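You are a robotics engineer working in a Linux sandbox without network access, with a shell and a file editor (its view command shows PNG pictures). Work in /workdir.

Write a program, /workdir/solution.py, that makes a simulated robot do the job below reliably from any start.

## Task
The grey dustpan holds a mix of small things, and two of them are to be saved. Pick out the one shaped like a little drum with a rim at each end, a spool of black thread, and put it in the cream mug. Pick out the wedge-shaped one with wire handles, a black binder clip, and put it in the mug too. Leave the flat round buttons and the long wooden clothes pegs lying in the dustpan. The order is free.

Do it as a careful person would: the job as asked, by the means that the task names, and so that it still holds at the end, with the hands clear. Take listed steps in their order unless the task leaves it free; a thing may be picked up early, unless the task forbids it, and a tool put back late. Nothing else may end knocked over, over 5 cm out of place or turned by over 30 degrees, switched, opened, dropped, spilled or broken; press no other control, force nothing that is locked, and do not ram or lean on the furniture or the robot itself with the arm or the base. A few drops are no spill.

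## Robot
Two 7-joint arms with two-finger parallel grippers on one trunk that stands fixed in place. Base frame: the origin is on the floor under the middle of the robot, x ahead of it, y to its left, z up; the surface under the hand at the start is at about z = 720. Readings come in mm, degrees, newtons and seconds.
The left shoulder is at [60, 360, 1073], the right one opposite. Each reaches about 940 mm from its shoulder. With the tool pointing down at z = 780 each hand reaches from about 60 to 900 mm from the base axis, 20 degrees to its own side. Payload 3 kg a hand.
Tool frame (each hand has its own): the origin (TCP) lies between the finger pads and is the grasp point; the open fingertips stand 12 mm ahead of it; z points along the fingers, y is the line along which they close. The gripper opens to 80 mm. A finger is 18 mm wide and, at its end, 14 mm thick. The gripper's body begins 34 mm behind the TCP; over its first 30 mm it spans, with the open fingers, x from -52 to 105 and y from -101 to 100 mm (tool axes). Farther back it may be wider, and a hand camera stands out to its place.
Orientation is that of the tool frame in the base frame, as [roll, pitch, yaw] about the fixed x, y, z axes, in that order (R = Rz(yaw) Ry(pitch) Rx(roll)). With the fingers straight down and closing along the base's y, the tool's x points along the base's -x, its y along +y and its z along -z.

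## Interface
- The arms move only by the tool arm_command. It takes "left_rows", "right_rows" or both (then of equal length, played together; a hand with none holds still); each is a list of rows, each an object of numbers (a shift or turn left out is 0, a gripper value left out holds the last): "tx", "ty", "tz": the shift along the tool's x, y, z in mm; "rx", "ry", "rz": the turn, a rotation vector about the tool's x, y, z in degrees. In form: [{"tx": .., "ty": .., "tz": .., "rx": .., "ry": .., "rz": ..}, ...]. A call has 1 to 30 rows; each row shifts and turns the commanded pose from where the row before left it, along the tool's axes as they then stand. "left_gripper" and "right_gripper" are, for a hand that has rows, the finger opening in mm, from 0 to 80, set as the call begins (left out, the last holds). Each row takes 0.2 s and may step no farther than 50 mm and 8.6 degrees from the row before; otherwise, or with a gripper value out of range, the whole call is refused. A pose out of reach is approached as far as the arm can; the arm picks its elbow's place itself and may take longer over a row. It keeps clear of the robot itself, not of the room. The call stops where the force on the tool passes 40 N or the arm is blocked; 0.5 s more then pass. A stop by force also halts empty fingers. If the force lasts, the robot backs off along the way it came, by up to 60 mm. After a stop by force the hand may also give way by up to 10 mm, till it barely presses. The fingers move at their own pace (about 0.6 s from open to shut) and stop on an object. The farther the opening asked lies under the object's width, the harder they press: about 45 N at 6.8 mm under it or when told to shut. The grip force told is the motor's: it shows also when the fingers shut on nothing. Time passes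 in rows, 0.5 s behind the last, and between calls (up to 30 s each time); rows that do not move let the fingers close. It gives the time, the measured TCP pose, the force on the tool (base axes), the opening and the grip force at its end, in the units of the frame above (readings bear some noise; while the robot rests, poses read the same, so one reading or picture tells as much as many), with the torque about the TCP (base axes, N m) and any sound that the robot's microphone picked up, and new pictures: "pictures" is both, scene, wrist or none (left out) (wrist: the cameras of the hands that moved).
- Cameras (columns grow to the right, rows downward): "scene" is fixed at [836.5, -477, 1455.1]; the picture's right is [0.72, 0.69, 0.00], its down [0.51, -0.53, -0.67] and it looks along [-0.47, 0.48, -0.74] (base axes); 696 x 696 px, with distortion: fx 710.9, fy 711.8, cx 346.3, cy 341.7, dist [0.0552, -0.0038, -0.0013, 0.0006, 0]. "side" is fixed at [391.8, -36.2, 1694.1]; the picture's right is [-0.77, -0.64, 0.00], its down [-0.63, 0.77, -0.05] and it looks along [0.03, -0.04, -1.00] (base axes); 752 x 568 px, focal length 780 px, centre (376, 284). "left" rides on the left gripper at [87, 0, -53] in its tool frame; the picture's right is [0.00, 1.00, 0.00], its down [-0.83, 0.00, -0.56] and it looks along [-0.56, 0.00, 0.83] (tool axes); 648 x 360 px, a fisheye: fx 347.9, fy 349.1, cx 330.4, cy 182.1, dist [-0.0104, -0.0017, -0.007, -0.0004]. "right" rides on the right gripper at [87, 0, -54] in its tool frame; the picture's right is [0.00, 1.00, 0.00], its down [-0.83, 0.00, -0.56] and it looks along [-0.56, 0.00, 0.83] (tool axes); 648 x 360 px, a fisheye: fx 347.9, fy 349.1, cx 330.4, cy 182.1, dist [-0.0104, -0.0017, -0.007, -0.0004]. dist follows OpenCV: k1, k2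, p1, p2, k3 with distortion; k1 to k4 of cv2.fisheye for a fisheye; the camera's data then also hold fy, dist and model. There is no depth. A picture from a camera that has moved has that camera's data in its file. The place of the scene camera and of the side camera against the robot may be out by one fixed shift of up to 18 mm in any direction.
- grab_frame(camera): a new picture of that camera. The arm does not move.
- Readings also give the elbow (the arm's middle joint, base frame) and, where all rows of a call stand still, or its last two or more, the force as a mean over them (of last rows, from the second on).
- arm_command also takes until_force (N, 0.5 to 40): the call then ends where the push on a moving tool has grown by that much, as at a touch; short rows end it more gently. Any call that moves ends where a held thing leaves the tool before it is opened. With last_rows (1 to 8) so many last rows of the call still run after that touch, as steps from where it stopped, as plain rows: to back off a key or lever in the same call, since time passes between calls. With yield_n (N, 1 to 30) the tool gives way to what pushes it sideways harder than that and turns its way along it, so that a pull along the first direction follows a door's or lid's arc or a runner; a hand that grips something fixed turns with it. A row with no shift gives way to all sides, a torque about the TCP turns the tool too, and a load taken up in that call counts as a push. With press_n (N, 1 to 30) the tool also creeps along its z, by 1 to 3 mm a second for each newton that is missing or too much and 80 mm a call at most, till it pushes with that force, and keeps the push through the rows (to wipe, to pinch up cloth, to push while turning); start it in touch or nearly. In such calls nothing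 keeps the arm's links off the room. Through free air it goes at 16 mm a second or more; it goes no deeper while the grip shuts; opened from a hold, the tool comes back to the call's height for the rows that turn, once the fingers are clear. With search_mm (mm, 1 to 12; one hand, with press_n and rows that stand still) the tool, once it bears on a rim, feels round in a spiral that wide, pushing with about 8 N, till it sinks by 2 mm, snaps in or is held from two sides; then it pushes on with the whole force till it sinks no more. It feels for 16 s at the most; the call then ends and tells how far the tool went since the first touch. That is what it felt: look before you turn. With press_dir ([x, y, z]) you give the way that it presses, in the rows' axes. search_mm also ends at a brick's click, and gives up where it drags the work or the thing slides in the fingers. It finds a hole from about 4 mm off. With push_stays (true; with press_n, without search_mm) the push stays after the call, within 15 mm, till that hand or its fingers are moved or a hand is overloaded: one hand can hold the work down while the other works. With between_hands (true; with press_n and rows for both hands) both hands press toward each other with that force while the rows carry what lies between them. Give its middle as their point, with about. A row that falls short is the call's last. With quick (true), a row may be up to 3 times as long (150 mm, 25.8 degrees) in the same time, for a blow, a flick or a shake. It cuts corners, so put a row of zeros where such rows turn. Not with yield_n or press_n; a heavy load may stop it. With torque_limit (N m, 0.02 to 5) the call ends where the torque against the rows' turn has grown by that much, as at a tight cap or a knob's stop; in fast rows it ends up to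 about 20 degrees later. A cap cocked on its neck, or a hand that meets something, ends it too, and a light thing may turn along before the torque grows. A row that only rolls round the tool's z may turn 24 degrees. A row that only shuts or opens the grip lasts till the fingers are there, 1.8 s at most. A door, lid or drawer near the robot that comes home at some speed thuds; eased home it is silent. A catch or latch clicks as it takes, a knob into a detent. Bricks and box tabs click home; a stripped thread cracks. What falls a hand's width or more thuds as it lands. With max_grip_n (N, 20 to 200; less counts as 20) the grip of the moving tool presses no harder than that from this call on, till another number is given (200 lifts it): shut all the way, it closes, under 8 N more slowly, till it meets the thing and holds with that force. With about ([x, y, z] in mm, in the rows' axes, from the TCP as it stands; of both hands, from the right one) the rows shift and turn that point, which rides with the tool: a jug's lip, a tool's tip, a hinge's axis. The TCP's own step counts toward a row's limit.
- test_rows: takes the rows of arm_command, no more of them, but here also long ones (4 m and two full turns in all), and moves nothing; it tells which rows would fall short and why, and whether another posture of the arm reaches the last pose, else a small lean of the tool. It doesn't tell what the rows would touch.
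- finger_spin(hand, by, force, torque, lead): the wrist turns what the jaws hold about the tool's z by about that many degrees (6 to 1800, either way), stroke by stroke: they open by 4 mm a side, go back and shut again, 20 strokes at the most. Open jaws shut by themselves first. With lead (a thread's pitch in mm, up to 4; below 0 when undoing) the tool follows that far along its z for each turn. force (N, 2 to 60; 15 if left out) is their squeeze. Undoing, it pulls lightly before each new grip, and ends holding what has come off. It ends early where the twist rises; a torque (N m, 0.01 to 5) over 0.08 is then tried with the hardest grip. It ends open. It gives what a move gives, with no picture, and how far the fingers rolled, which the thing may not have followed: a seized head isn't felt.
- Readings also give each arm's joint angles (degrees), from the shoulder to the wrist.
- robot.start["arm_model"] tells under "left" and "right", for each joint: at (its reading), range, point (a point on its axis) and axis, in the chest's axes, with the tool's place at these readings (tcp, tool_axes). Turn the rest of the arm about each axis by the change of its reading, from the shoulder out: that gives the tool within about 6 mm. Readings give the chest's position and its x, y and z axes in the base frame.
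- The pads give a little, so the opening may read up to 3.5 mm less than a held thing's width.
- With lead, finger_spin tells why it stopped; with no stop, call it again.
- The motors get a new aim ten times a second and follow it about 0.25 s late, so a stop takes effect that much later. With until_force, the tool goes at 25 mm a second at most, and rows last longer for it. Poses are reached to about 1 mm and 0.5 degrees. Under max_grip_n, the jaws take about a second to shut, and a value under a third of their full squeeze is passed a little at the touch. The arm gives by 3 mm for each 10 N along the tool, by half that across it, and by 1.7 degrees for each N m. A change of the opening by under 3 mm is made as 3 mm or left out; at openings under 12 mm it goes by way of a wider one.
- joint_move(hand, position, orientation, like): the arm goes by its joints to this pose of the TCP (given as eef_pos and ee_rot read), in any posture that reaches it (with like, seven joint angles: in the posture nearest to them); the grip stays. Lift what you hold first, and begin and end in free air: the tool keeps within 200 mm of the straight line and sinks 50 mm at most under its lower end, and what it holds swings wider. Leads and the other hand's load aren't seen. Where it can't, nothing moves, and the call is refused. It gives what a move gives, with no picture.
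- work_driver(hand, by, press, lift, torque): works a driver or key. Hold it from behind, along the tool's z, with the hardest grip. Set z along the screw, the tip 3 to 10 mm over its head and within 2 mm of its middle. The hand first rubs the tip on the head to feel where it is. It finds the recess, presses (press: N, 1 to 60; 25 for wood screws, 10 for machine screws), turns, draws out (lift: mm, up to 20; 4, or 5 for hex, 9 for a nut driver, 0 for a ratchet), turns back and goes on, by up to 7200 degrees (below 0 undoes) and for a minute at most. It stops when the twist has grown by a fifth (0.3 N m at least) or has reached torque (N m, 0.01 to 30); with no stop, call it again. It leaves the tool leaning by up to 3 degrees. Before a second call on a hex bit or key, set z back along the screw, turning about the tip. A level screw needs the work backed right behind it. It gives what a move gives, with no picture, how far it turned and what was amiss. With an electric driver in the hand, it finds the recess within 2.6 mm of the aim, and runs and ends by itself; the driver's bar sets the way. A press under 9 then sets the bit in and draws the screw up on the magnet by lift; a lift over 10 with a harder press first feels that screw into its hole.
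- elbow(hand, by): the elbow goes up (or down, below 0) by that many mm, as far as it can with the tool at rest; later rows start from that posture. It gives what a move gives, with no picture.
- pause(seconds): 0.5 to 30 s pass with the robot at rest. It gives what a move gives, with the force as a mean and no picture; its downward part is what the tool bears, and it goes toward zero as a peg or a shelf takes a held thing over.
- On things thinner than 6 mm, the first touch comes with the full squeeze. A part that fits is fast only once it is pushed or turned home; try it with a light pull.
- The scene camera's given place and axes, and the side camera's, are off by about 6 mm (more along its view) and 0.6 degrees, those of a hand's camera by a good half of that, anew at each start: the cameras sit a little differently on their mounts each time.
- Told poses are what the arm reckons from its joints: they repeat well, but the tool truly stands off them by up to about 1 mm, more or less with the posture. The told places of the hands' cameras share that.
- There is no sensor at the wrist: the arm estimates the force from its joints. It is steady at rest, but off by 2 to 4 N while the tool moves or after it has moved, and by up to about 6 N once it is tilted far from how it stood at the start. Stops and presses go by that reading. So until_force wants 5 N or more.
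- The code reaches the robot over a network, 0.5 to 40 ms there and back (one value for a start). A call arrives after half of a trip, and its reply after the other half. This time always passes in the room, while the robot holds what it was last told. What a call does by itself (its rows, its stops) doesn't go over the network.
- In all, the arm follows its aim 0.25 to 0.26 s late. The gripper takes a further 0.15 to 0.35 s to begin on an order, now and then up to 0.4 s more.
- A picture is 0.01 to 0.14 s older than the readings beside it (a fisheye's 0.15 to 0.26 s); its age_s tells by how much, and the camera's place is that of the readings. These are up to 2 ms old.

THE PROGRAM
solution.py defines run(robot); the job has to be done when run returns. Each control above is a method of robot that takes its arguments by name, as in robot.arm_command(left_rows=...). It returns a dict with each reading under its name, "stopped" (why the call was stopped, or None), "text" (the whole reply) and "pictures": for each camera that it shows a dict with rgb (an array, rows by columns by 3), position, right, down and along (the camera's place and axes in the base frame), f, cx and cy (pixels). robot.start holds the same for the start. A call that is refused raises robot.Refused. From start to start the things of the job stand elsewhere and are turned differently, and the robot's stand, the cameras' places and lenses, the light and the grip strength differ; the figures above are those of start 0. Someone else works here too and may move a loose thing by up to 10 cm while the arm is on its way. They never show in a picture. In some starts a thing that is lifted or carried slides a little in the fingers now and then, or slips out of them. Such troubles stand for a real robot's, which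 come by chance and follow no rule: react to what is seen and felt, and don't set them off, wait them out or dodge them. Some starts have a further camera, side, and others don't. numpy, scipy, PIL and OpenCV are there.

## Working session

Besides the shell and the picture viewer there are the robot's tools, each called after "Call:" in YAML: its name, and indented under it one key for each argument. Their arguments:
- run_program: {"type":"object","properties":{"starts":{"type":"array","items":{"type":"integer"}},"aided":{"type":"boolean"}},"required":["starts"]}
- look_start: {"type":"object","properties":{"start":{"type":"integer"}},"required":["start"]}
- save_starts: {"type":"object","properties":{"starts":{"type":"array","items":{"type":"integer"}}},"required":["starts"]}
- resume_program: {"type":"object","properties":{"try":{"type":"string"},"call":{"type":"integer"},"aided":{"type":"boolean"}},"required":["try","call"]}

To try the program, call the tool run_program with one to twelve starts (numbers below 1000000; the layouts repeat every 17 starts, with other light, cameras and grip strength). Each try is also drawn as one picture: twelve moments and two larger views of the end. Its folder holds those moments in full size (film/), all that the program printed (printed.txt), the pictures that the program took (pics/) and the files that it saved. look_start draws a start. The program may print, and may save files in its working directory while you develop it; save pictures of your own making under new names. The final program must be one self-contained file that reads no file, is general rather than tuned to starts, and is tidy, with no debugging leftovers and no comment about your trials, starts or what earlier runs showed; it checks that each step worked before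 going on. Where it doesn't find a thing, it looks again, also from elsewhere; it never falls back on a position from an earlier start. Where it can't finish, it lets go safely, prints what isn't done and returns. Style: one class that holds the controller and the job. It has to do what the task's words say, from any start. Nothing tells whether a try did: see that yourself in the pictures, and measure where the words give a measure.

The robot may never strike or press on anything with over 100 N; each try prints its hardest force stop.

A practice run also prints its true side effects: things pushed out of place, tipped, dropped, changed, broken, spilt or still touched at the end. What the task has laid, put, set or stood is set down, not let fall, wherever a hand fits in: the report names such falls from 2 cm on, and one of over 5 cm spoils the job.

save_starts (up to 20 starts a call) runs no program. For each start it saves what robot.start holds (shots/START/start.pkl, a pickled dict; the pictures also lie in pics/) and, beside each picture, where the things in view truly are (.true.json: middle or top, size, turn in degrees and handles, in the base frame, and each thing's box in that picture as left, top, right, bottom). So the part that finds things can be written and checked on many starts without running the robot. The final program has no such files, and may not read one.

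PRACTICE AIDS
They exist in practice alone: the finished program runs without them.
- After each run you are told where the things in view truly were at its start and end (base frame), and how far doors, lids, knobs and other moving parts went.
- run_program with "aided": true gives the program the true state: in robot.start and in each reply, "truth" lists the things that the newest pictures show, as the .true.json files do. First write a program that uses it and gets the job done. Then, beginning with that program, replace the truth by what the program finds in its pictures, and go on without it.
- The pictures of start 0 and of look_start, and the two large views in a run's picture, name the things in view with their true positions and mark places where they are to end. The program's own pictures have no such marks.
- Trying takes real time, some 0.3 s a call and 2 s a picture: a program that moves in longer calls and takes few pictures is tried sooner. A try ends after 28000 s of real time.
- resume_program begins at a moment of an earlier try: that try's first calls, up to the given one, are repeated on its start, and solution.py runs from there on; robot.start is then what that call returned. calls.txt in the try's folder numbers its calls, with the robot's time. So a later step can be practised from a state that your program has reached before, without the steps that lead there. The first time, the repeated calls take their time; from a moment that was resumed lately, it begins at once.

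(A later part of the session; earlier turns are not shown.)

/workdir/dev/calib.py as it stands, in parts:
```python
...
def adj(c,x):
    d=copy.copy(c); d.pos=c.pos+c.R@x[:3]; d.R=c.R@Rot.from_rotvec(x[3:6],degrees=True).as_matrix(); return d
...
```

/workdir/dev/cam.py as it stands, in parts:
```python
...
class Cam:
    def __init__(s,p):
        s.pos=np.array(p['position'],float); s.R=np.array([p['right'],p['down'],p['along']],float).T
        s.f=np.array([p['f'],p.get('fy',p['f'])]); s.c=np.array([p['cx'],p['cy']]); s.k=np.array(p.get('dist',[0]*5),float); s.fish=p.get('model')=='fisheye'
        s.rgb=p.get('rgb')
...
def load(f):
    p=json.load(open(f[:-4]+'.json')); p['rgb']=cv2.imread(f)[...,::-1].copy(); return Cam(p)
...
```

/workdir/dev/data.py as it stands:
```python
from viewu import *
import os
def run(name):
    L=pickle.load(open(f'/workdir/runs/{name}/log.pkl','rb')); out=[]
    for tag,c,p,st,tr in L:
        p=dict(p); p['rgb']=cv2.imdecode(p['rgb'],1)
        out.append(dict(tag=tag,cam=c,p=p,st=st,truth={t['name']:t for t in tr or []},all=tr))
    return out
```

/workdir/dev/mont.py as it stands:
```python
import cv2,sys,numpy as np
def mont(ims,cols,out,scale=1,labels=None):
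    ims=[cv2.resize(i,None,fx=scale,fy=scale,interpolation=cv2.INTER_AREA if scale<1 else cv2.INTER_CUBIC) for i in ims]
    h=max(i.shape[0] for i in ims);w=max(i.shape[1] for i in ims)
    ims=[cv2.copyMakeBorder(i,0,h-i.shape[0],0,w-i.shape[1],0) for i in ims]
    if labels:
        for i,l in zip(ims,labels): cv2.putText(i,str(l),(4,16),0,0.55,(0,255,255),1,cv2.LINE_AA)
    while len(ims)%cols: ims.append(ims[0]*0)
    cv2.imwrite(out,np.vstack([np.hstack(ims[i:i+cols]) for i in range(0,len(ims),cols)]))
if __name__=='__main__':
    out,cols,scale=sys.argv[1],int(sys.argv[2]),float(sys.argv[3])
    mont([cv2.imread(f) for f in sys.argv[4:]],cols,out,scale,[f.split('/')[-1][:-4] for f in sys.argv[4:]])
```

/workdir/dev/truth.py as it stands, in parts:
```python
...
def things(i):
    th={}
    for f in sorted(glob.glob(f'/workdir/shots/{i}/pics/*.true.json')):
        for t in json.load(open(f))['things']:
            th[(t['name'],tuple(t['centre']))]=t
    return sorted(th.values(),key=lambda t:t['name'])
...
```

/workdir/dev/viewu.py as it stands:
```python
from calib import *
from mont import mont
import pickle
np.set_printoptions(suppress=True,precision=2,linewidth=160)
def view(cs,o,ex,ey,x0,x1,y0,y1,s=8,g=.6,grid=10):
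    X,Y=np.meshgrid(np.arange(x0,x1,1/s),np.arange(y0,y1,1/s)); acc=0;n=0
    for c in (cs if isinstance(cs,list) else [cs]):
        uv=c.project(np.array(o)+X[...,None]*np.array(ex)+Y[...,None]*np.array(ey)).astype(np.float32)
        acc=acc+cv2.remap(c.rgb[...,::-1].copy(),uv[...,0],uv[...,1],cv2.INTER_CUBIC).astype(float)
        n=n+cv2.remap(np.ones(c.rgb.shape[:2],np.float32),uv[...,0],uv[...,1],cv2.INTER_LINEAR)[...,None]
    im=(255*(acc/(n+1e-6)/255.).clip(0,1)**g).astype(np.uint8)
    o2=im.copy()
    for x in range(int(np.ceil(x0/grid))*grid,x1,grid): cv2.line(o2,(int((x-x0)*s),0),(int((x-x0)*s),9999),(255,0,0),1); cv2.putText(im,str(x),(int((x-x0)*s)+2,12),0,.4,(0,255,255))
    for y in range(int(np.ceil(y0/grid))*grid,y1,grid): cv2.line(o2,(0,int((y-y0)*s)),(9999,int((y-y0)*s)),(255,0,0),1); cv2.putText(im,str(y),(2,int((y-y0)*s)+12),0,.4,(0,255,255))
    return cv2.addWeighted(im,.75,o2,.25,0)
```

Call:
run_program:
  starts: [4]
  aided: true

```text
start 4: the program ran to its end; ended at 72 s after 42 calls; force stops 0; side effects: none; picture: runs/006_start4/film.png
truly, at the start (base frame, mm): thread spool middle [540.0, 110.0, 745.0], turned 90.0 degrees; mug middle [750.0, -96.0, 767.0], turned 87.0 degrees; binder clip middle [600.0, 190.0, 732.0], turned 90.0 degrees; clothes peg middle [530.0, 231.0, 729.0], turned 90.0 degrees; dustpan middle [608.0, 150.0, 752.0], turned -180.0 degrees; button middle [530.0, 180.0, 726.0], turned 90.0 degrees; button middle [600.0, 130.0, 725.0], turned 90.0 degrees; clothes peg middle [610.0, 70.0, 728.0], turned 90.0 degrees; marker pen middle [350.0, -240.0, 729.0], turned 102.0 degrees; button middle [520.0, 60.0, 726.0], turned 90.0 degrees; tape dispenser middle [340.0, -50.0, 756.0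], turned 82.0 degrees
truly, at the end (base frame, mm): thread spool middle [540.0, 110.0, 745.0], turned 90.0 degrees; mug middle [750.0, -96.0, 767.0], turned 87.0 degrees; binder clip middle [498.0, 351.0, 728.0], turned 89.0 degrees; clothes peg middle [530.0, 231.0, 729.0], turned 90.0 degrees; button middle [530.0, 180.0, 726.0], turned 90.0 degrees; dustpan middle [608.0, 150.0, 752.0], turned -180.0 degrees; button middle [600.0, 124.0, 725.0], turned 93.0 degrees; clothes peg middle [610.0, 70.0, 728.0], turned 90.0 degrees; button middle [520.0, 60.0, 726.0], turned 90.0 degrees; marker pen middle [350.0, -240.0, 729.0], turned 102.0 degrees; tape dispenser middle [340.0, -50.0, 756.0], turned 82.0 degrees
truly, parts that move: M pouch zip pull turns from 0 (shut) to 175 (open) degrees: -0 at the start, -0 to -0 on the way, -0 at the end; M pouch zip slider slides from 191 (shut) to 0 (open) mm: 0 at the start, 0 to 0 on the way, 0 at the end
start [615.4 189.5 786.1] [0.4, -0.2, 1.1] [([600.0, 190.0, 732.0], 90.0, 0), ([608.0, 150.0, 752.0], -180.0, 0)]
touch [615.9 189.  752.2] [-0.9, 0.6, 1.3] [([599.0, 190.0, 732.0], 90.0, 1), ([608.0, 150.0, 752.0], -180.0, 0)]
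dragged [596.8 154.3 752.3] [0.7, 1.7, 2.8] [([580.0, 155.0, 732.0], 90.0, 0), ([608.0, 150.0, 752.0], -180.0, 0)]
up [596.1 154.5 790.7] [-0.2, -0.8, -0.8] [([579.0, 155.0, 732.0], 90.0, 0), ([608.0, 150.0, 752.0], -180.0, 0)]
13.4
handle [569.1 155.2 736.8] [0.0, -1.7, 0.7] [([579.0, 155.0, 732.0], 90.0, 1), ([608.0, 150.0, 752.0], -180.0, 0)]
lifted [569.  155.2 790.4] [-0.3, -0.3, -2.4] [([579.0, 155.0, 786.0], 90.0, 1), ([608.0, 150.0, 752.0], -180.0, 0)]
swung [568.1 155.6 789.7] [-0.5, -0.3, 0.4] [([578.0, 156.0, 785.0], 90.0, 1), ([608.0, 150.0, 752.0], -180.0, 0)]
put [569.1 155.  790.1] [-0.1, 0.5, -1.0] [([580.0, 155.0, 732.0], 90.0, 0), ([608.0, 150.0, 752.0], -180.0, 0)]
table [519.1 350.1 786.6] [-0.8, -1.0, -0.8] [([505.0, 351.0, 728.0], 90.0, 0), ([608.0, 150.0, 752.0], -180.0, 0)]
along down [520.6 350.8 739.7] [0.1, -0.4, 0.7] [([505.0, 351.0, 728.0], 90.0, 0), ([608.0, 150.0, 752.0], -180.0, 0)]
11.1
along lifted [518.6 350.7 786.9] [-0.6, 0.4, -1.5] [([498.0, 351.0, 728.0], 89.0, 0), ([608.0, 150.0, 752.0], -180.0, 0)]
```

```bash
mkdir -p /workdir/src; cd /workdir/src; cat > a_head.py <<'E'
"""Take the spool of thread and the binder clip out of the dustpan and put them in the mug.

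Things are found by drawing their shapes as a hand camera would see them and matching the
drawings against the pictures. Grasps are chosen against a height map of what stands around.
Lengths are in mm, angles in degrees, forces in N, places in the base frame.
"""
from itertools import product
from types import SimpleNamespace

import cv2
import numpy as np
from scipy.optimize import least_squares
from scipy.spatial.transform import Rotation

SPOOL, CLIP, MUG, PAN = "spool", "binder clip", "mug", "dustpan"
BLACK, PALE, GREY = range(3)

MUG_HEIGHT, MUG_OUTER, MUG_INNER, MUG_FLOOR = 95.0, 39.5, 36.0, 7.0
PAN_FLOOR = 3.5


E
cat > b_shapes.py <<'E'
# ---------------------------------------------------------------- geometry

def turn(x=0.0, y=0.0, z=0.0):
    """Rotation about the fixed x, y and z axes, in that order."""
    return Rotation.from_euler("xyz", [x, y, z], degrees=True).as_matrix()


def tool_down(yaw, pitch=0.0, roll=0.0):
    """Tool axes with the fingers down and the camera looking toward yaw."""
    return turn(roll, -pitch, yaw) @ np.diag([-1.0, 1.0, -1.0])


def box(xs, ys, zs):
    return np.array(list(product(xs, ys, zs)), float)


def ring(radius, *heights):
    angles = np.linspace(0, 2 * np.pi, 24, endpoint=False)
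    return np.array([[radius * np.cos(a), radius * np.sin(a), z] for z in heights for a in angles])


def grid(centre, half, step):
    """Square grid of (x, y) around a centre; columns run along x and rows along y."""
    ticks = step * np.arange(-round(half / step), round(half / step) + 1)
    return np.stack(np.meshgrid(centre[0] + ticks, centre[1] + ticks), -1)


def at_height(xy, z):
    xy = np.asarray(xy, float)[..., :2]
    return np.concatenate([xy, np.broadcast_to(z, xy.shape[:-1])[..., None]], -1)


# ---------------------------------------------------------------- shapes of the things
# A part is (corners of a convex piece, paint, shade). A shape is a thing in one way of resting.

def spool_parts():
    parts = [(ring(12, -17.5, 17.5), BLACK, 30)]
    for end in (-1, 1):
        parts += [(ring(14, 17.5 * end, 21.5 * end), PALE, 220), (ring(3.2, 21.6 * end), BLACK, 30)]
    return parts


def clip_parts():
    """The origin is in the middle of the body; the wire handles point along -x."""
    parts = [(box([9], [-16, 16], [-7.6, 7.6]), BLACK, 45)]
    wire = [(-10, 12), (-15, 5.5), (-37, 6.3), (-41.5, 3.5), (-42.5, 0)]
    for side in (-1, 1):
        slope = np.vstack([box([9], [-16, 16], [7 * side]), box([-11.5], [-16, 16], [side])])
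        end = np.vstack([box([9], [16 * side], [-7, 7]), box([-11.5], [16 * side], [-1, 1])])
        parts += [(box([-6.5, 9], [-16, 16], [7.6 * side]), BLACK, 50),
                  (slope, BLACK, 35), (end, BLACK, 10)]
        parts += [(np.array([[x, y * side, 0] for x, y in pair]), None, 165)
                  for pair in zip(wire, wire[1:])]
    return parts


def mug_parts():
    return [(ring(MUG_OUTER, 0, MUG_HEIGHT), PALE, 230), (ring(MUG_INNER, MUG_HEIGHT), PALE, 170),
            (np.vstack([box([39, 62], [-6, 6], [25, 83]), box([77], [-6, 6], [45, 68])]), PALE, 230)]


def pan_parts():
    """The origin is under the middle of the tray; the handle points along +x."""
    parts = [(box([-62, 106], [-120, 120], [PAN_FLOOR]), GREY, 200),
             (box([-108, -62], [-120, 120], [1.5]), GREY, 30),
             (box([107], [-122, 122], [0, 48]), GREY, 70),
             (np.vstack([box([108], [-11, 11], [44]), box([234], [-11, 11], [56])]), GREY, 200)]
    for y in (-121, 121):
        parts.append((np.array([[-98, y, 2], [55, y, 48], [108, y, 48], [108, y, 0]], float), GREY, 70))
    return parts


def make_shape(name, parts, axes, yaws, level, pixel, grips=()):
    """Set the parts down on z = 0, turned by axes.

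    yaws are the turns worth trying, level is the height of the telling edges and pixel the
    grain of a search. A grip is (x and y of the grasp point, height of the fingertips, yaw of the
    hand or None for any, width, cost).
    """
    parts = [(corners @ axes.T, paint, shade) for corners, paint, shade in parts]
    foot = [0, 0, min(corners[:, 2].min() for corners, _, _ in parts)]
    parts = [(corners - foot, paint, shade) for corners, paint, shade in parts]
    points = np.vstack([corners for corners, _, _ in parts])
    return SimpleNamespace(name=name, parts=parts, points=points, yaws=yaws, level=level,
                           pixel=pixel, grips=grips, height=points[:, 2].max())


SHAPES = {
    SPOOL: [make_shape(SPOOL, spool_parts(), turn(), [0], 36, 1.3),
            make_shape(SPOOL, spool_parts(), turn(y=90), range(0, 180, 15), 14, 1.3)],
    CLIP: [make_shape(CLIP, clip_parts(), turn(y=-7), range(0, 360, 12), 12, 1.3),
           make_shape(CLIP, clip_parts(), turn(y=90), range(0, 180, 15), 14, 1.3),
           make_shape(CLIP, clip_parts(), turn(x=90), range(0, 360, 15), 20, 1.3)],
    MUG: [make_shape(MUG, mug_parts(), turn(), range(0, 360, 20), MUG_HEIGHT, 2.0)],
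    PAN: [make_shape(PAN, pan_parts(), turn(), range(0, 360, 6), 10, 4.0)],
}


def finger_points(gap):
    """Points on the outline of both fingers, in the tool frame."""
    levels = [(12, 15, 9), (3, 15, 9), (-6, 15, 9), (-14, 21, 10), (-22, 27.5, 10.5), (-33, 27.5, 10.5)]
    return np.array([[wide * a, side * (gap / 2 + thick * b), z]
                     for z, thick, wide in levels
                     for side, a, b in product((-1, 1), (-1, -0.5, 0, 0.5, 1), (0, 0.33, 0.67, 1))])


E
cat > c_vision.py <<'E'
# ---------------------------------------------------------------- pictures

def make_view(picture, tcp, axes, gap):
    """A hand camera's picture as brightness and warmth of colour, with the fingers masked."""
    rgb = cv2.GaussianBlur(picture["rgb"].astype(np.float32), (0, 0), 0.6) + 4
    warmth = cv2.GaussianBlur(np.log(rgb[..., 0] / rgb[..., 2]), (0, 0), 0.8)
    if (warmth > 0.9).mean() > 0.1:
        warmth -= np.clip(0.6 * (np.median(warmth[warmth > 0.9]) - 1.3), -0.12, 0.12)
    view = SimpleNamespace(
        eye=np.array(picture["position"], float),
        axes=np.array([picture["right"], picture["down"], picture["along"]], float).T,
        focal=np.array([picture["f"], picture["fy"]]), centre=np.array([picture["cx"], picture["cy"]]),
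        dist=np.array(picture["dist"], float))
    clear = np.ones(warmth.shape, np.float32)
    points = finger_points(gap)
    for side in (-1, 1):
        finger = project(view, tcp + points[points[:, 1] * side >= 0] @ axes.T)
        cv2.fillConvexPoly(clear, cv2.convexHull(finger.astype(np.int32)), 0)
    view.layers = np.dstack([np.log(rgb.mean(2)), warmth, cv2.erode(clear, np.ones((31, 31)))])
    return view


def corrected(view, error):
    """The view with its camera shifted and turned on its mount by error."""
    axes = view.axes @ Rotation.from_rotvec(error[3:6], degrees=True).as_matrix()
    return SimpleNamespace(**{**vars(view), "eye": view.eye + view.axes @ error[:3], "axes": axes})


def lens_gain(view, angle):
    return np.polyval([*view.dist[3::-1], 1.0], angle * angle)


def project(view, points):
    local = (points - view.eye) @ view.axes
    radius = np.hypot(local[..., 0], local[..., 1]) + 1e-9
    angle = np.minimum(np.arctan2(radius, local[..., 2]), 1.4)
    return local[..., :2] * (angle * lens_gain(view, angle) / radius)[..., None] * view.focal + view.centre


def unproject(view, pixels, z):
    """Where the rays through the pixels meet the level z."""
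    offset = (pixels - view.centre) / view.focal
    angle = radius = np.linalg.norm(offset, axis=-1) + 1e-9
    for _ in range(5):
        angle = radius / lens_gain(view, angle)
    rays = np.column_stack([offset * (np.sin(angle) / radius)[:, None], np.cos(angle)]) @ view.axes.T
    return view.eye[:2] + rays[:, :2] * ((z - view.eye[2]) / rays[:, 2:])


def sample(view, points):
    """Brightness, warmth and visibility of the picture where a grid of points shows."""
    pixels = project(view, points).astype(np.float32)
    layers = cv2.remap(view.layers, pixels, None, cv2.INTER_LINEAR, borderMode=cv2.BORDER_REPLICATE)
    inside = ((pixels > 1) & (pixels < np.array(view.layers.shape[1::-1]) - 2)).all(-1)
    rays = view.eye - points
    steep = rays[..., 2] > 0.45 * np.linalg.norm(rays, axis=-1)
    return layers[..., 0], layers[..., 1], inside & steep & (layers[..., 2] > 0.5)


def ramp(value, low, high):
    return np.clip((value - low) / (high - low), 0, 1)


def edge_field(images, blur, soft):
    """Edge direction as a doubled angle; the length nears 1 for steps well over soft."""
    xx = yy = xy = 0
    for image in images:
        image = cv2.GaussianBlur(image, (0, 0), blur)
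        dx, dy = (cv2.Sobel(image, cv2.CV_32F, *d, scale=0.3 * (blur + 0.6)) for d in ((1, 0), (0, 1)))
        xx, yy, xy = xx + dx * dx, yy + dy * dy, xy + dx * dy
    return np.dstack([xx - yy, 2 * xy]) / (xx + yy + soft * soft)[..., None]


def features(view, cells, z, pixel, span):
    """Edges and the three paints, as seen on a level grid; and where the view shows the grid."""
    bright, warmth, seen = sample(view, at_height(cells, z))
    middle = at_height(cells[len(cells) // 2, len(cells) // 2], z)
    grain = np.linalg.norm(middle - view.eye) / view.focal[0] / pixel
    edges = edge_field([bright, 0.35 * warmth], max(0.7, 0.6 * grain), 0.1)
    ground = cv2.medianBlur((40 * bright).astype(np.uint8), min(span | 1, 151)) / np.float32(40)
    black = ramp(ground - bright, 0.05, 0.45) * ramp(warmth, 0.9, 0.6)
    pale = ramp(warmth, 0.2, 0.35) * ramp(warmth, 1.1, 0.85) * (1 - black)
    return np.dstack([edges, black, pale, ramp(warmth, 0.7, 0.4)]) * seen[..., None], seen


def drawing(shape, foot, yaw, eye, z, pixel, half):
    """The shape standing at foot as it shows from eye on the level z, as weights on the features."""
    canvas = np.zeros((2 * half + 1, 2 * half + 1, 4), np.uint8)
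    canvas[..., 3] = 128
    axes = turn(z=yaw)
    parts = [(foot + corners @ axes.T - eye, paint, shade) for corners, paint, shade in shape.parts]
    for rays, paint, shade in sorted(parts, key=lambda part: -np.linalg.norm(part[0].mean(0))):
        outline = (eye[:2] + rays[:, :2] * (z - eye[2]) / rays[:, 2:] - foot[:2]) / pixel + half
        colour = [255 * (paint == k) for k in (BLACK, PALE, GREY)] + [shade]
        cv2.fillConvexPoly(canvas, cv2.convexHull(np.rint(16 * outline).astype(np.int32)), colour,
                           cv2.LINE_AA, 4)
    canvas = canvas.astype(np.float32) / 255
    edges = edge_field([canvas[..., 3]], 0.7, 0.2)
    paints = canvas[..., :3]
    body = (paints.sum(2) > 0.1).astype(np.uint8)
    around = (cv2.dilate(body, np.ones((2 * (half // 6) + 1,) * 2)) - body)[..., None]
    areas = paints.sum((0, 1))
    used = areas > 0.05 * areas.sum()
    colours = (paints / (areas + 1e-6) - around / around.sum()) * used / used.sum()
    return np.dstack([0.7 * edges / np.hypot(*edges.T).sum(), 0.3 * colours]).astype(np.float32)


def peak_offset(before, top, after):
    curve = before + after - 2 * top
    return float(np.clip((before - after) / (2 * curve), -1, 1)) if curve < 0 else 0.0


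def peak(scores):
    """The top of a score map and its offset from the map's middle, in cells along x and y."""
    _, top, _, (u, v) = cv2.minMaxLoc(scores[1:-1, 1:-1])
    fine = [peak_offset(*scores[v + 1, u:u + 3]), peak_offset(*scores[v:v + 3, u + 1])]
    return top, np.array([u, v]) + 1 + fine - len(scores) // 2


def match(views, shape, foot, reach, yaws, pixel):
    """The best place and yaw of a shape within reach of foot, by all the views together."""
    z, steps = foot[2] + shape.level, int(np.ceil(reach / pixel)) + 1
    points = foot + np.vstack([shape.points @ turn(z=yaw).T for yaw in range(0, 360, 45)])
    scores, weight = np.zeros((len(yaws), 2 * steps + 1, 2 * steps + 1), np.float32), 0
    for view in views:
        if not sample(view, at_height(grid(foot, reach, reach / 2), z))[2].any():
            continue
        rays = points - view.eye
        outline = view.eye[:2] + rays[:, :2] * (z - view.eye[2]) / rays[:, 2:] - foot[:2]
        half = int(1.15 * min(np.abs(outline).max(), 260) / pixel) + 3
        image, seen = features(view, grid(foot, (half + steps) * pixel, pixel), z, pixel, half * 3 // 2)
        weight += cv2.blur(seen.astype(np.float32), (half, half))[half:-half, half:-half]
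        for score, yaw in zip(scores, yaws):
            weights = drawing(shape, foot, yaw, view.eye, z, pixel, half)
            score += cv2.matchTemplate(image.astype(np.float32), weights, cv2.TM_CCORR)
    scores /= np.maximum(weight, min(len(views), 1.5))
    tops = scores[:, 1:-1, 1:-1].max((1, 2))
    best = int(tops.argmax())
    top, offset = peak(scores[best])
    yaw = yaws[best]
    if 0 < best < len(yaws) - 1:
        yaw += (yaws[1] - yaws[0]) * peak_offset(*tops[best - 1:best + 2])
    return SimpleNamespace(shape=shape, foot=foot + [*(offset * pixel), 0], yaw=yaw, score=top)


def refine(views, thing, z):
    """Fit a thing that stands on the level z more finely, around where it was found."""
    shape = thing.shape
    spacing = shape.yaws[1] - shape.yaws[0] if len(shape.yaws) > 1 else 0
    for reach, part in ((4, 0.5), (1.5, 0.25)):
        yaws = thing.yaw + spacing * part * np.arange(-2, 3) if spacing else shape.yaws
        thing = match(views, shape, at_height(thing.foot, z), reach * shape.pixel, yaws, 0.45 * shape.pixel)
    return thing


def wood_matches(views, centre, z, reach):
    """Patches of the table's grain that show in two views, as (view, view, pixels, pixels)."""
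    cells, size = grid(centre, 280, 1.0), 16
    sheets, matches = [], []
    for view in views:
        bright, warmth, seen = sample(view, at_height(cells, z))
        grain = cv2.GaussianBlur(bright, (0, 0), 1.0) - cv2.GaussianBlur(bright, (0, 0), 6)
        wood = (seen & (cv2.blur(warmth, (5, 5)) > 0.8)).astype(np.uint8)
        sheets.append((grain, cv2.erode(wood, np.ones((41, 41)))))
    wide = size + reach
    for i, j in ((i, j) for i in range(len(views)) for j in range(i)):
        pairs = []
        for v, u in product(range(wide, len(cells) - wide, size), repeat=2):
            if sheets[i][1][v, u] and sheets[j][1][v, u]:
                top, offset = peak(cv2.matchTemplate(
                    sheets[j][0][v - wide:v + wide + 1, u - wide:u + wide + 1],
                    sheets[i][0][v - size:v + size + 1, u - size:u + size + 1], cv2.TM_CCOEFF_NORMED))
                if top > 0.7:
                    pairs.append([cells[v, u], cells[v, u] + offset])
        if pairs:
            pairs = at_height(pairs, z)
            matches.append((i, j, project(views[i], pairs[:, 0]), project(views[j], pairs[:, 1])))
    return matches


def calibrate(views, centre, table_z):
    """The camera's error on its mount and the table's height that make the views agree."""
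    prior = estimate = np.r_[np.zeros(6), table_z]

    def misfit(x):
        fixed = [corrected(view, x) for view in views]
        gaps = [unproject(fixed[i], a, x[6]) - unproject(fixed[j], b, x[6]) for i, j, a, b in matches]
        return np.r_[np.vstack(gaps).ravel(), (x - prior) / [4, 4, 4, 0.4, 0.4, 0.4, 6]]

    for reach in (14, 4):
        matches = wood_matches([corrected(view, estimate) for view in views], centre, estimate[6], reach)
        if sum(len(pixels) for _, _, pixels, _ in matches) < 40:
            return None
        fit = least_squares(misfit, estimate, loss="cauchy", f_scale=0.7)
        estimate = fit.x
    return estimate if np.median(np.abs(fit.fun)) < 0.7 else None


E
cat > ../dev/vis.py <<'E'
import sys,time,os,pickle
sys.path.insert(0,'/workdir/dev')
from data import run,mont
for f in ('a_head','b_shapes','c_vision'): exec(open(f'/workdir/src/{f}.py').read())
np.set_printoptions(suppress=True,precision=2,linewidth=170)
NM={'thread spool':SPOOL,'binder clip':CLIP,'mug':MUG,'dustpan':PAN}
def mk(e):
    h=e['cam']; st=e['st']
    return make_view(e['p'],np.array(st[h+'_eef_pos']),turn(*st[h+'_ee_rot']),st[h+'_finger_gap'])
def prep(name):
    L=[e for e in run(name) if e['cam'] in('left','right')]
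    fn=f'/workdir/runs/{name}/cal.pkl'
    if os.path.exists(fn): cal=pickle.load(open(fn,'rb'))
    else:
        cal={h:calibrate([mk(e) for e in L if e['cam']==h and e['tag']=='survey'],[620,130 if h=='left' else -130],720) for h in {e['cam'] for e in L}}
        pickle.dump(cal,open(fn,'wb')); print(name,cal)
    known={}
    for e in L:
        e['v']=corrected(mk(e),cal[e['cam']]); known=known|e['truth']; e['known']=known
    return L,cal
def tfoot(t):
    c=np.array(t['centre'],float); a=np.radians(t['yaw']); u=np.array([np.cos(a),np.sin(a),0]); c[2]=t['foot_top_z'][0]
    if t['name']=='mug': return c-19*u,t['yaw']
    if t['name']=='dustpan': return c+63*u,t['yaw']-180
    if t['name']=='binder clip' and t['tilt']<15: return c+16*np.array([u[1],-u[0],0]),t['yaw']-90
    return c,0
def overlay(e,things,half=None,scale=2):
    im=cv2.resize(e['p']['rgb'][...,::-1],None,fx=scale,fy=scale,interpolation=cv2.INTER_CUBIC); im=(255*(im/255.)**.7).astype(np.uint8)
    for t in things:
        for c,_,_ in t.shape.parts:
            uv=(project(e['v'],t.foot+c@turn(z=t.yaw).T)+.5)*scale-.5
            cv2.polylines(im,[cv2.convexHull((uv*16).astype(np.int32))],True,(0,255,0),1,cv2.LINE_AA,4)
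    if half:
        u,v=project(e['v'],things[0].foot+[0,0,things[0].shape.level])*scale
        im=cv2.warpAffine(im,np.array([[1,0,half-round(u)],[0,1,half-round(v)]],float),(2*half,2*half))
    return im
E
cd ../dev; cat > t1.py <<'E'
from vis import *
for s in (1,3,4,5,6,7,8,9):
    L,cal=prep(f'005_start{s}')
    S=[e for e in L if e['tag']=='survey']; V=[e['v'] for e in S]; K=S[-1]['known']
    out=[]
    for n in ('dustpan','mug','thread spool','binder clip'):
        f,y=tfoot(K[n]); t0=time.time()
        r=[match(V,sh,f+[12,-15,0],60,sh.yaws,sh.pixel) for sh in SHAPES[NM[n]]]; b=max(r,key=lambda t:t.score); t1=time.time()
        g=refine(V,b,f[2])
        print(s,n[:6],np.array([t.score for t in r]),(b.foot-f)[:2],'| %.2f'%g.score,(g.foot-f)[:2],'%.0f'%((g.yaw-y+180)%360-180),'t %.1f %.1f'%(t1-t0,time.time()-t1))
E
python3 t1.py
```

```text
005_start1 {'left': array([  2.1 ,   9.33,   1.13,   0.06,  -0.19,  -0.25, 722.11]), 'right': array([ -1.14,   0.09,  -1.46,  -0.11,   0.03,   0.11, 720.25])}
1 dustpa [0.72] [-2.01  0.44] | 0.75 [-1.34  0.18] -0 t 3.8 1.7
1 mug [0.62] [-2.11 -0.29] | 0.70 [-0.34 -0.51] -1 t 0.8 1.0
1 thread [0.63 0.17] [0.5  0.34] | 0.61 [0.14 0.68] 0 t 0.6 0.1
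1 binder [0.55 0.39 0.26] [-0.49 -0.72] | 0.54 [ 0.09 -0.53] -2 t 3.1 0.8
005_start3 {'left': array([ -1.94,   3.44,   3.35,   0.03,  -0.08,  -0.1 , 720.87]), 'right': array([  0.79,   1.21,   4.29,  -0.21,   0.42,  -0.37, 719.54])}
3 dustpa [0.72] [-2.89  1.65] | 0.75 [-1.53  1.51] -0 t 3.7 1.2
3 mug [0.74] [-1.62 -0.18] | 0.76 [-0.58 -0.49] -1 t 0.8 1.0
3 thread [0.67 0.16] [-0.23  1.94] | 0.69 [-0.24  1.83] 0 t 0.5 0.1
3 binder [0.59 0.43 0.25] [-1.81  0.99] | 0.60 [-1.27  1.54] -2 t 2.9 0.6
005_start4 {'left': array([ -3.18,   1.2 ,  -3.11,  -0.35,  -0.06,  -0.03, 716.74]), 'right': array([  0.18,   1.24,  -2.48,  -0.14,   0.38,  -0.14, 718.6 ])}
4 dustpa [0.76] [-3.89  0.33] | 0.78 [-3.11 -0.6 ] 0 t 3.5 1.2
4 mug [0.77] [ 0.49 -1.08] | 0.76 [ 1.52 -1.15] 2 t 0.8 0.8
4 thread [0.7 0.2] [-1.83 -0.55] | 0.72 [-1.9  -0.62] 0 t 0.5 0.1
4 binder [0.58 0.44 0.31] [-2.4   0.13] | 0.60 [-2.23  0.43] -1 t 3.0 0.5
005_start5 {'left': array([ -0.46,   3.74,  -4.55,   0.14,   0.41,   0.26, 720.48]), 'right': array([ -4.34,   2.76,   1.45,  -0.03,  -0.02,  -0.36, 719.91])}
5 dustpa [0.73] [-2.99  0.35] | 0.76 [-1.96 -0.03] -0 t 3.2 1.4
5 mug [0.74] [-0.26 -2.84] | 0.73 [-0.82 -2.92] -1 t 0.5 0.5
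5 thread [0.66 0.17] [-0.35 -0.06] | 0.68 [-0.49  0.19] 0 t 0.4 0.1
5 binder [0.62 0.44 0.28] [-1.82 -0.35] | 0.64 [-1.39 -0.  ] 0 t 2.8 0.6
005_start6 {'left': array([  1.22,  -0.24,  -7.75,  -0.08,   0.2 ,  -0.19, 717.81]), 'right': array([ -2.88,   2.74,  -2.58,  -0.02,   0.1 ,  -0.13, 720.35])}
6 dustpa [0.75] [-2.72  1.66] | 0.75 [-2.78  0.61] -0 t 3.3 1.2
6 mug [0.69] [ 1.33 -0.23] | 0.70 [ 1.92 -1.69] -1 t 0.7 0.7
6 thread [0.64 0.19] [-1.79 -0.39] | 0.60 [-1.9  -0.43] 0 t 0.5 0.1
6 binder [0.5  0.38 0.28] [-1.61  0.7 ] | 0.53 [-1.72  0.53] 1 t 2.9 0.4
005_start7 {'left': array([ -1.79,   2.04,   2.3 ,   0.39,   0.16,  -0.1 , 719.24]), 'right': array([  1.02,  -1.04,  -2.27,  -0.17,   0.08,  -0.15, 718.66])}
7 dustpa [0.72] [-2.79  0.69] | 0.76 [-1.18  0.13] 0 t 3.1 1.0
7 mug [0.7] [-0.09 -0.79] | 0.70 [ 0.06 -1.23] 1 t 0.6 0.6
7 thread [0.64 0.17] [0.24 0.48] | 0.66 [0.44 0.27] 0 t 0.4 0.1
7 binder [0.55 0.4  0.26] [-2.04  0.7 ] | 0.56 [-1.24  0.84] -1 t 2.9 0.5
005_start8 {'left': array([  0.31,   0.56,   2.6 ,  -0.09,   0.25,   0.1 , 720.37]), 'right': array([  1.74,  -1.33,  -8.08,   0.03,  -0.37,   0.48, 719.13])}
8 dustpa [0.75] [-1.72  0.91] | 0.76 [-0.94  0.48] -0 t 3.1 1.1
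8 mug [0.69] [-1.04 -1.7 ] | 0.72 [ 0.2  -1.48] -1 t 0.7 0.7
8 thread [0.69 0.19] [0.14 0.95] | 0.64 [0.2  0.92] 0 t 0.4 0.1
8 binder [0.57 0.45 0.29] [-0.53  0.44] | 0.60 [-0.11  0.61] -0 t 2.8 0.6
005_start9 {'left': array([  1.27,   2.65,  -6.28,  -0.27,   0.32,  -0.15, 721.68]), 'right': array([  3.28,   2.24,   2.71,   0.01,   0.07,  -0.2 , 719.58])}
9 dustpa [0.74] [-3.17 -0.04] | 0.77 [-2.21 -0.37] -0 t 3.1 1.4
9 mug [0.72] [ 0.81 -2.91] | 0.77 [ 0.53 -2.33] -0 t 0.6 0.7
9 thread [0.69 0.18] [-0.22 -0.47] | 0.70 [-0.44 -0.36] 0 t 0.5 0.1
9 binder [0.59 0.42 0.26] [-1.31 -0.72] | 0.61 [-1.12 -0.57] -1 t 2.9 0.7
```

```bash
cd /workdir/dev; python3 - <<'E'
s=open('../src/c_vision.py').read()
a=s.index("def calibrate(")
s=s[:a]+'''def calibrate(views, centre):
    """The camera's error on its mount and the table's height that make the views agree."""
    prior = estimate = np.r_[np.zeros(6), TABLE_Z]

    def gaps(x):
        fixed = [corrected(view, x) for view in views]
        return np.vstack([unproject(fixed[i], a, x[6]) - unproject(fixed[j], b, x[6])
                          for i, j, a, b in matches]).ravel()

    def misfit(x):
        gap = gaps(x)
        robust = np.sign(gap) * np.sqrt(np.log1p((gap / 0.7) ** 2) * 60 / len(gap))
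        return np.r_[robust, (x - prior) / [3, 3, 3, 0.25, 0.25, 0.25, 0.5]]

    for reach in (16, 4):
        matches = wood_matches([corrected(view, estimate) for view in views], centre, estimate[6], reach)
        if sum(len(pixels) for _, _, pixels, _ in matches) < 40:
            return None
        estimate = least_squares(misfit, estimate).x
    return estimate if np.median(np.abs(gaps(estimate))) < 0.7 else None


'''
open('../src/c_vision.py','w').write(s)
s=open('../src/a_head.py').read().replace("MUG_HEIGHT, MUG_OUTER","TABLE_Z = 720.0\nMUG_HEIGHT, MUG_OUTER",1); open('../src/a_head.py','w').write(s)
s=open('vis.py').read().replace("-130],720)","-130])"); open('vis.py','w').write(s)
E
rm ../runs/*/cal.pkl; cat > t2.py <<'E'
from vis import *
for s in (1,3,4,5,6,7,8,9):
    L,cal=prep(f'005_start{s}'); o=[]
    for i,e in enumerate(L):
        if e['tag'].startswith('hover'):
            n=e['tag'][6:]
            if n not in e['truth']: continue
            f,y=tfoot(e['truth'][n]); f[2]=720 if f[2]<721 else 723.5; sh=SHAPES[NM[n]][0]
            V=[k['v'] for k in L[i-2:i] if k['known'][n]==e['truth'][n]]
            t=SimpleNamespace(shape=sh,foot=f+[1,1,0],yaw=y+3)
            for VV in (V,[e['v']]):
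                if VV: g=refine(VV,t,f[2]); o.append('%s%s %.2f %s %.0f'%(n[0],e['cam'][0],g.score,np.round(g.foot-f,1)[:2],(g.yaw-y+180)%360-180))
        if e['tag'][:8] in('over mug','near mug') and 'mug' in e['truth']:
            f,y=tfoot(e['truth']['mug']); g=refine([e['v']],SimpleNamespace(shape=SHAPES[MUG][0],foot=f+[1,1,0],yaw=y),720); o.append('M%s %.2f %s'%(e['cam'][0],g.score,np.round(g.foot-f,1)[:2]))
    print(s,' | '.join(o))
E
python3 t2.py
```

```text
005_start1 {'left': array([  1.75,   8.14,  -1.94,   0.04,  -0.14,  -0.24, 720.06]), 'right': array([ -1.08,   0.01,  -1.57,  -0.1 ,   0.02,   0.1 , 720.08])}
1 bl 0.55 [-2.8  0. ] -0 | bl 0.40 [-3.  -0.2] -0 | bl 0.56 [-2.7 -0.3] -1 | br 0.57 [ 0.6 -0.2] -1 | br 0.61 [ 0.6 -0. ] 1 | Mr 0.64 [-0.2 -0.2] | Mr 0.43 [0.7 0.2] | tr 0.72 [1.5 0.6] 0 | tr 0.68 [1.6 0.5] 0 | Mr 0.54 [1.5 0.2] | Mr 0.49 [1.9 0.1]
005_start3 {'left': array([ -1.86,   2.89,   1.66,   0.02,  -0.09,  -0.08, 719.94]), 'right': array([  1.74,   1.81,   3.6 ,  -0.12,   0.27,  -0.22, 719.79])}
3 bl 0.54 [-1.1  1.7] 0 | bl 0.46 [-2.2  2.4] 0 | br 0.59 [-2.4 -0.5] -0 | br 0.74 [-1.4 -0.2] 0 | Mr 0.67 [-1.7  0.5] | Mr 0.50 [-1.8  0.3] | tr 0.70 [-1.7  0.4] 0 | tr 0.72 [-0.9  1.3] 0 | Mr 0.59 [-1.4  0.1] | Mr 0.54 [-1.6  0.2]
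005_start4 {'left': array([ -2.85,   2.93,   1.4 ,  -0.32,  -0.09,  -0.  , 719.75]), 'right': array([  0.68,   1.88,  -0.03,  -0.14,   0.31,  -0.08, 719.92])}
4 bl 0.48 [-1.9 -0.5] 0 | bl 0.37 [-1.5 -0.2] 0 | bl 0.50 [-1.6  0.9] 1 | bl 0.39 [-1.8  0.5] 1 | bl 0.50 [-1.4  0.5] 1 | tr 0.71 [-1.6  0.3] 0 | tr 0.69 [-1.5  0.6] 0 | Mr 0.55 [-0.9  1.6] | Mr 0.52 [-0.6  1.5]
005_start5 {'left': array([ -0.05,   3.46,  -4.27,   0.11,   0.36,   0.23, 720.15]), 'right': array([ -3.89,   2.72,   1.27,  -0.03,  -0.08,  -0.27, 719.91])}
5 bl 0.51 [-0.9  1.8] 0 | bl 0.44 [-4.   3.2] 2 | br 0.37 [-1.1 -1.8] -1 | br 0.73 [-0.6 -1.4] -0 | br 0.54 [-1.  -1.7] -0 | br 0.74 [-0.7 -1.3] 0 | br 0.55 [-1.  -1.6] 0 | br 0.73 [-0.8 -1.6] -0 | tr 0.77 [ 0.3 -0.8] 0 | tr 0.74 [ 0.5 -0.5] 0 | Mr 0.59 [ 0.4 -0.5] | Mr 0.54 [-0.  -0.7]
005_start6 {'left': array([  1.51,   0.88,  -3.6 ,  -0.08,   0.16,  -0.16, 720.04]), 'right': array([ -2.37,   2.45,  -2.45,  -0.04,   0.03,  -0.09, 720.1 ])}
6 br 0.65 [0.  0.2] -1 | br 0.45 [0.1 1.1] 1 | Mr 0.68 [2.2 0.7] | Mr 0.50 [2.  1.1] | tr 0.76 [0.6 0.8] 0 | tr 0.78 [1.5 1.5] 0 | Mr 0.54 [2.6 0.8] | Mr 0.51 [2.  1.2]
005_start7 {'left': array([ -1.38,   2.18,   2.91,   0.37,   0.11,  -0.07, 719.84]), 'right': array([  1.1 ,  -0.28,  -0.04,  -0.16,   0.07,  -0.13, 719.92])}
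7 bl 0.56 [0.2 0.8] 1 | bl 0.44 [-1.1  1.6] 2 | tr 0.69 [-0.6  0.8] 0 | tr 0.68 [-0.7  1.3] 0 | Mr 0.49 [ 0.5 -0.2] | Mr 0.44 [ 0.7 -0.1]
005_start8 {'left': array([  0.55,   0.36,   1.67,  -0.09,   0.22,   0.1 , 719.95]), 'right': array([  0.95,  -0.73,  -5.15,   0.03,  -0.27,   0.37, 720.21])}
8 br 0.63 [-1.3 -0.2] -0 | br 0.43 [-2.6  1. ] 2 | Mr 0.64 [ 1.7 -0.4] | Mr 0.46 [ 2.2 -0. ] | tr 0.67 [-0.2  0.3] 0 | tr 0.67 [-0.1  0.7] 0 | Mr 0.53 [ 1.9 -0.3] | Mr 0.45 [ 2.7 -0.1]
005_start9 {'left': array([  1.6 ,   2.02,  -7.37,  -0.27,   0.28,  -0.11, 720.37]), 'right': array([  3.25,   2.36,   2.74,   0.02,   0.07,  -0.17, 719.82])}
9 bl 0.51 [-1.9  0.7] -0 | bl 0.44 [-2.5  0.9] 1 | br 0.61 [-1.2 -1.6] -0 | br 0.74 [-0.4 -0.9] 0 | Mr 0.70 [ 1.1 -0.2] | Mr 0.49 [0.7 0.1] | tr 0.76 [ 0.4 -1. ] 0 | tr 0.73 [ 0.5 -0.7] 0 | Mr 0.57 [ 1.5 -0.1] | Mr 0.51 [ 1.  -0.1]
```

```bash
cd /workdir/dev; python3 - <<'E'
from viewu import *
from data import run
from scipy.spatial.transform import Rotation as Rot
ims=[]
for s,h in((3,'right'),(7,'left'),(9,'left'),(6,'right')):
    L=[e for e in run(f'005_start{s}') if e['cam']==h and e['tag']=='survey']; cal=pickle.load(open(f'../runs/005_start{s}/cal.pkl','rb'))[h]
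    e=L[1]; c=adj(Cam(e['p']),cal); o=np.array(e['st'][h+'_eef_pos']); R=Rot.from_euler('xyz',e['st'][h+'_ee_rot'],degrees=True).as_matrix()
    print(R.T@(np.array(e['p']['position'])-o), e['st'][h+'_finger_gap'])
    for k in(-1,1): ims.append(view(c,o+9*R[:,0],k*R[:,1],-R[:,2],25,75,-20,25,8,g=.6))
mont(ims,4,'m.png')
E
```

```text
[ 87.75   0.11 -53.32] 80.0
[ 85.62  -0.21 -53.96] 80.0
[ 86.85   0.67 -53.79] 79.9
[ 86.14  -1.23 -53.49] 79.9
```

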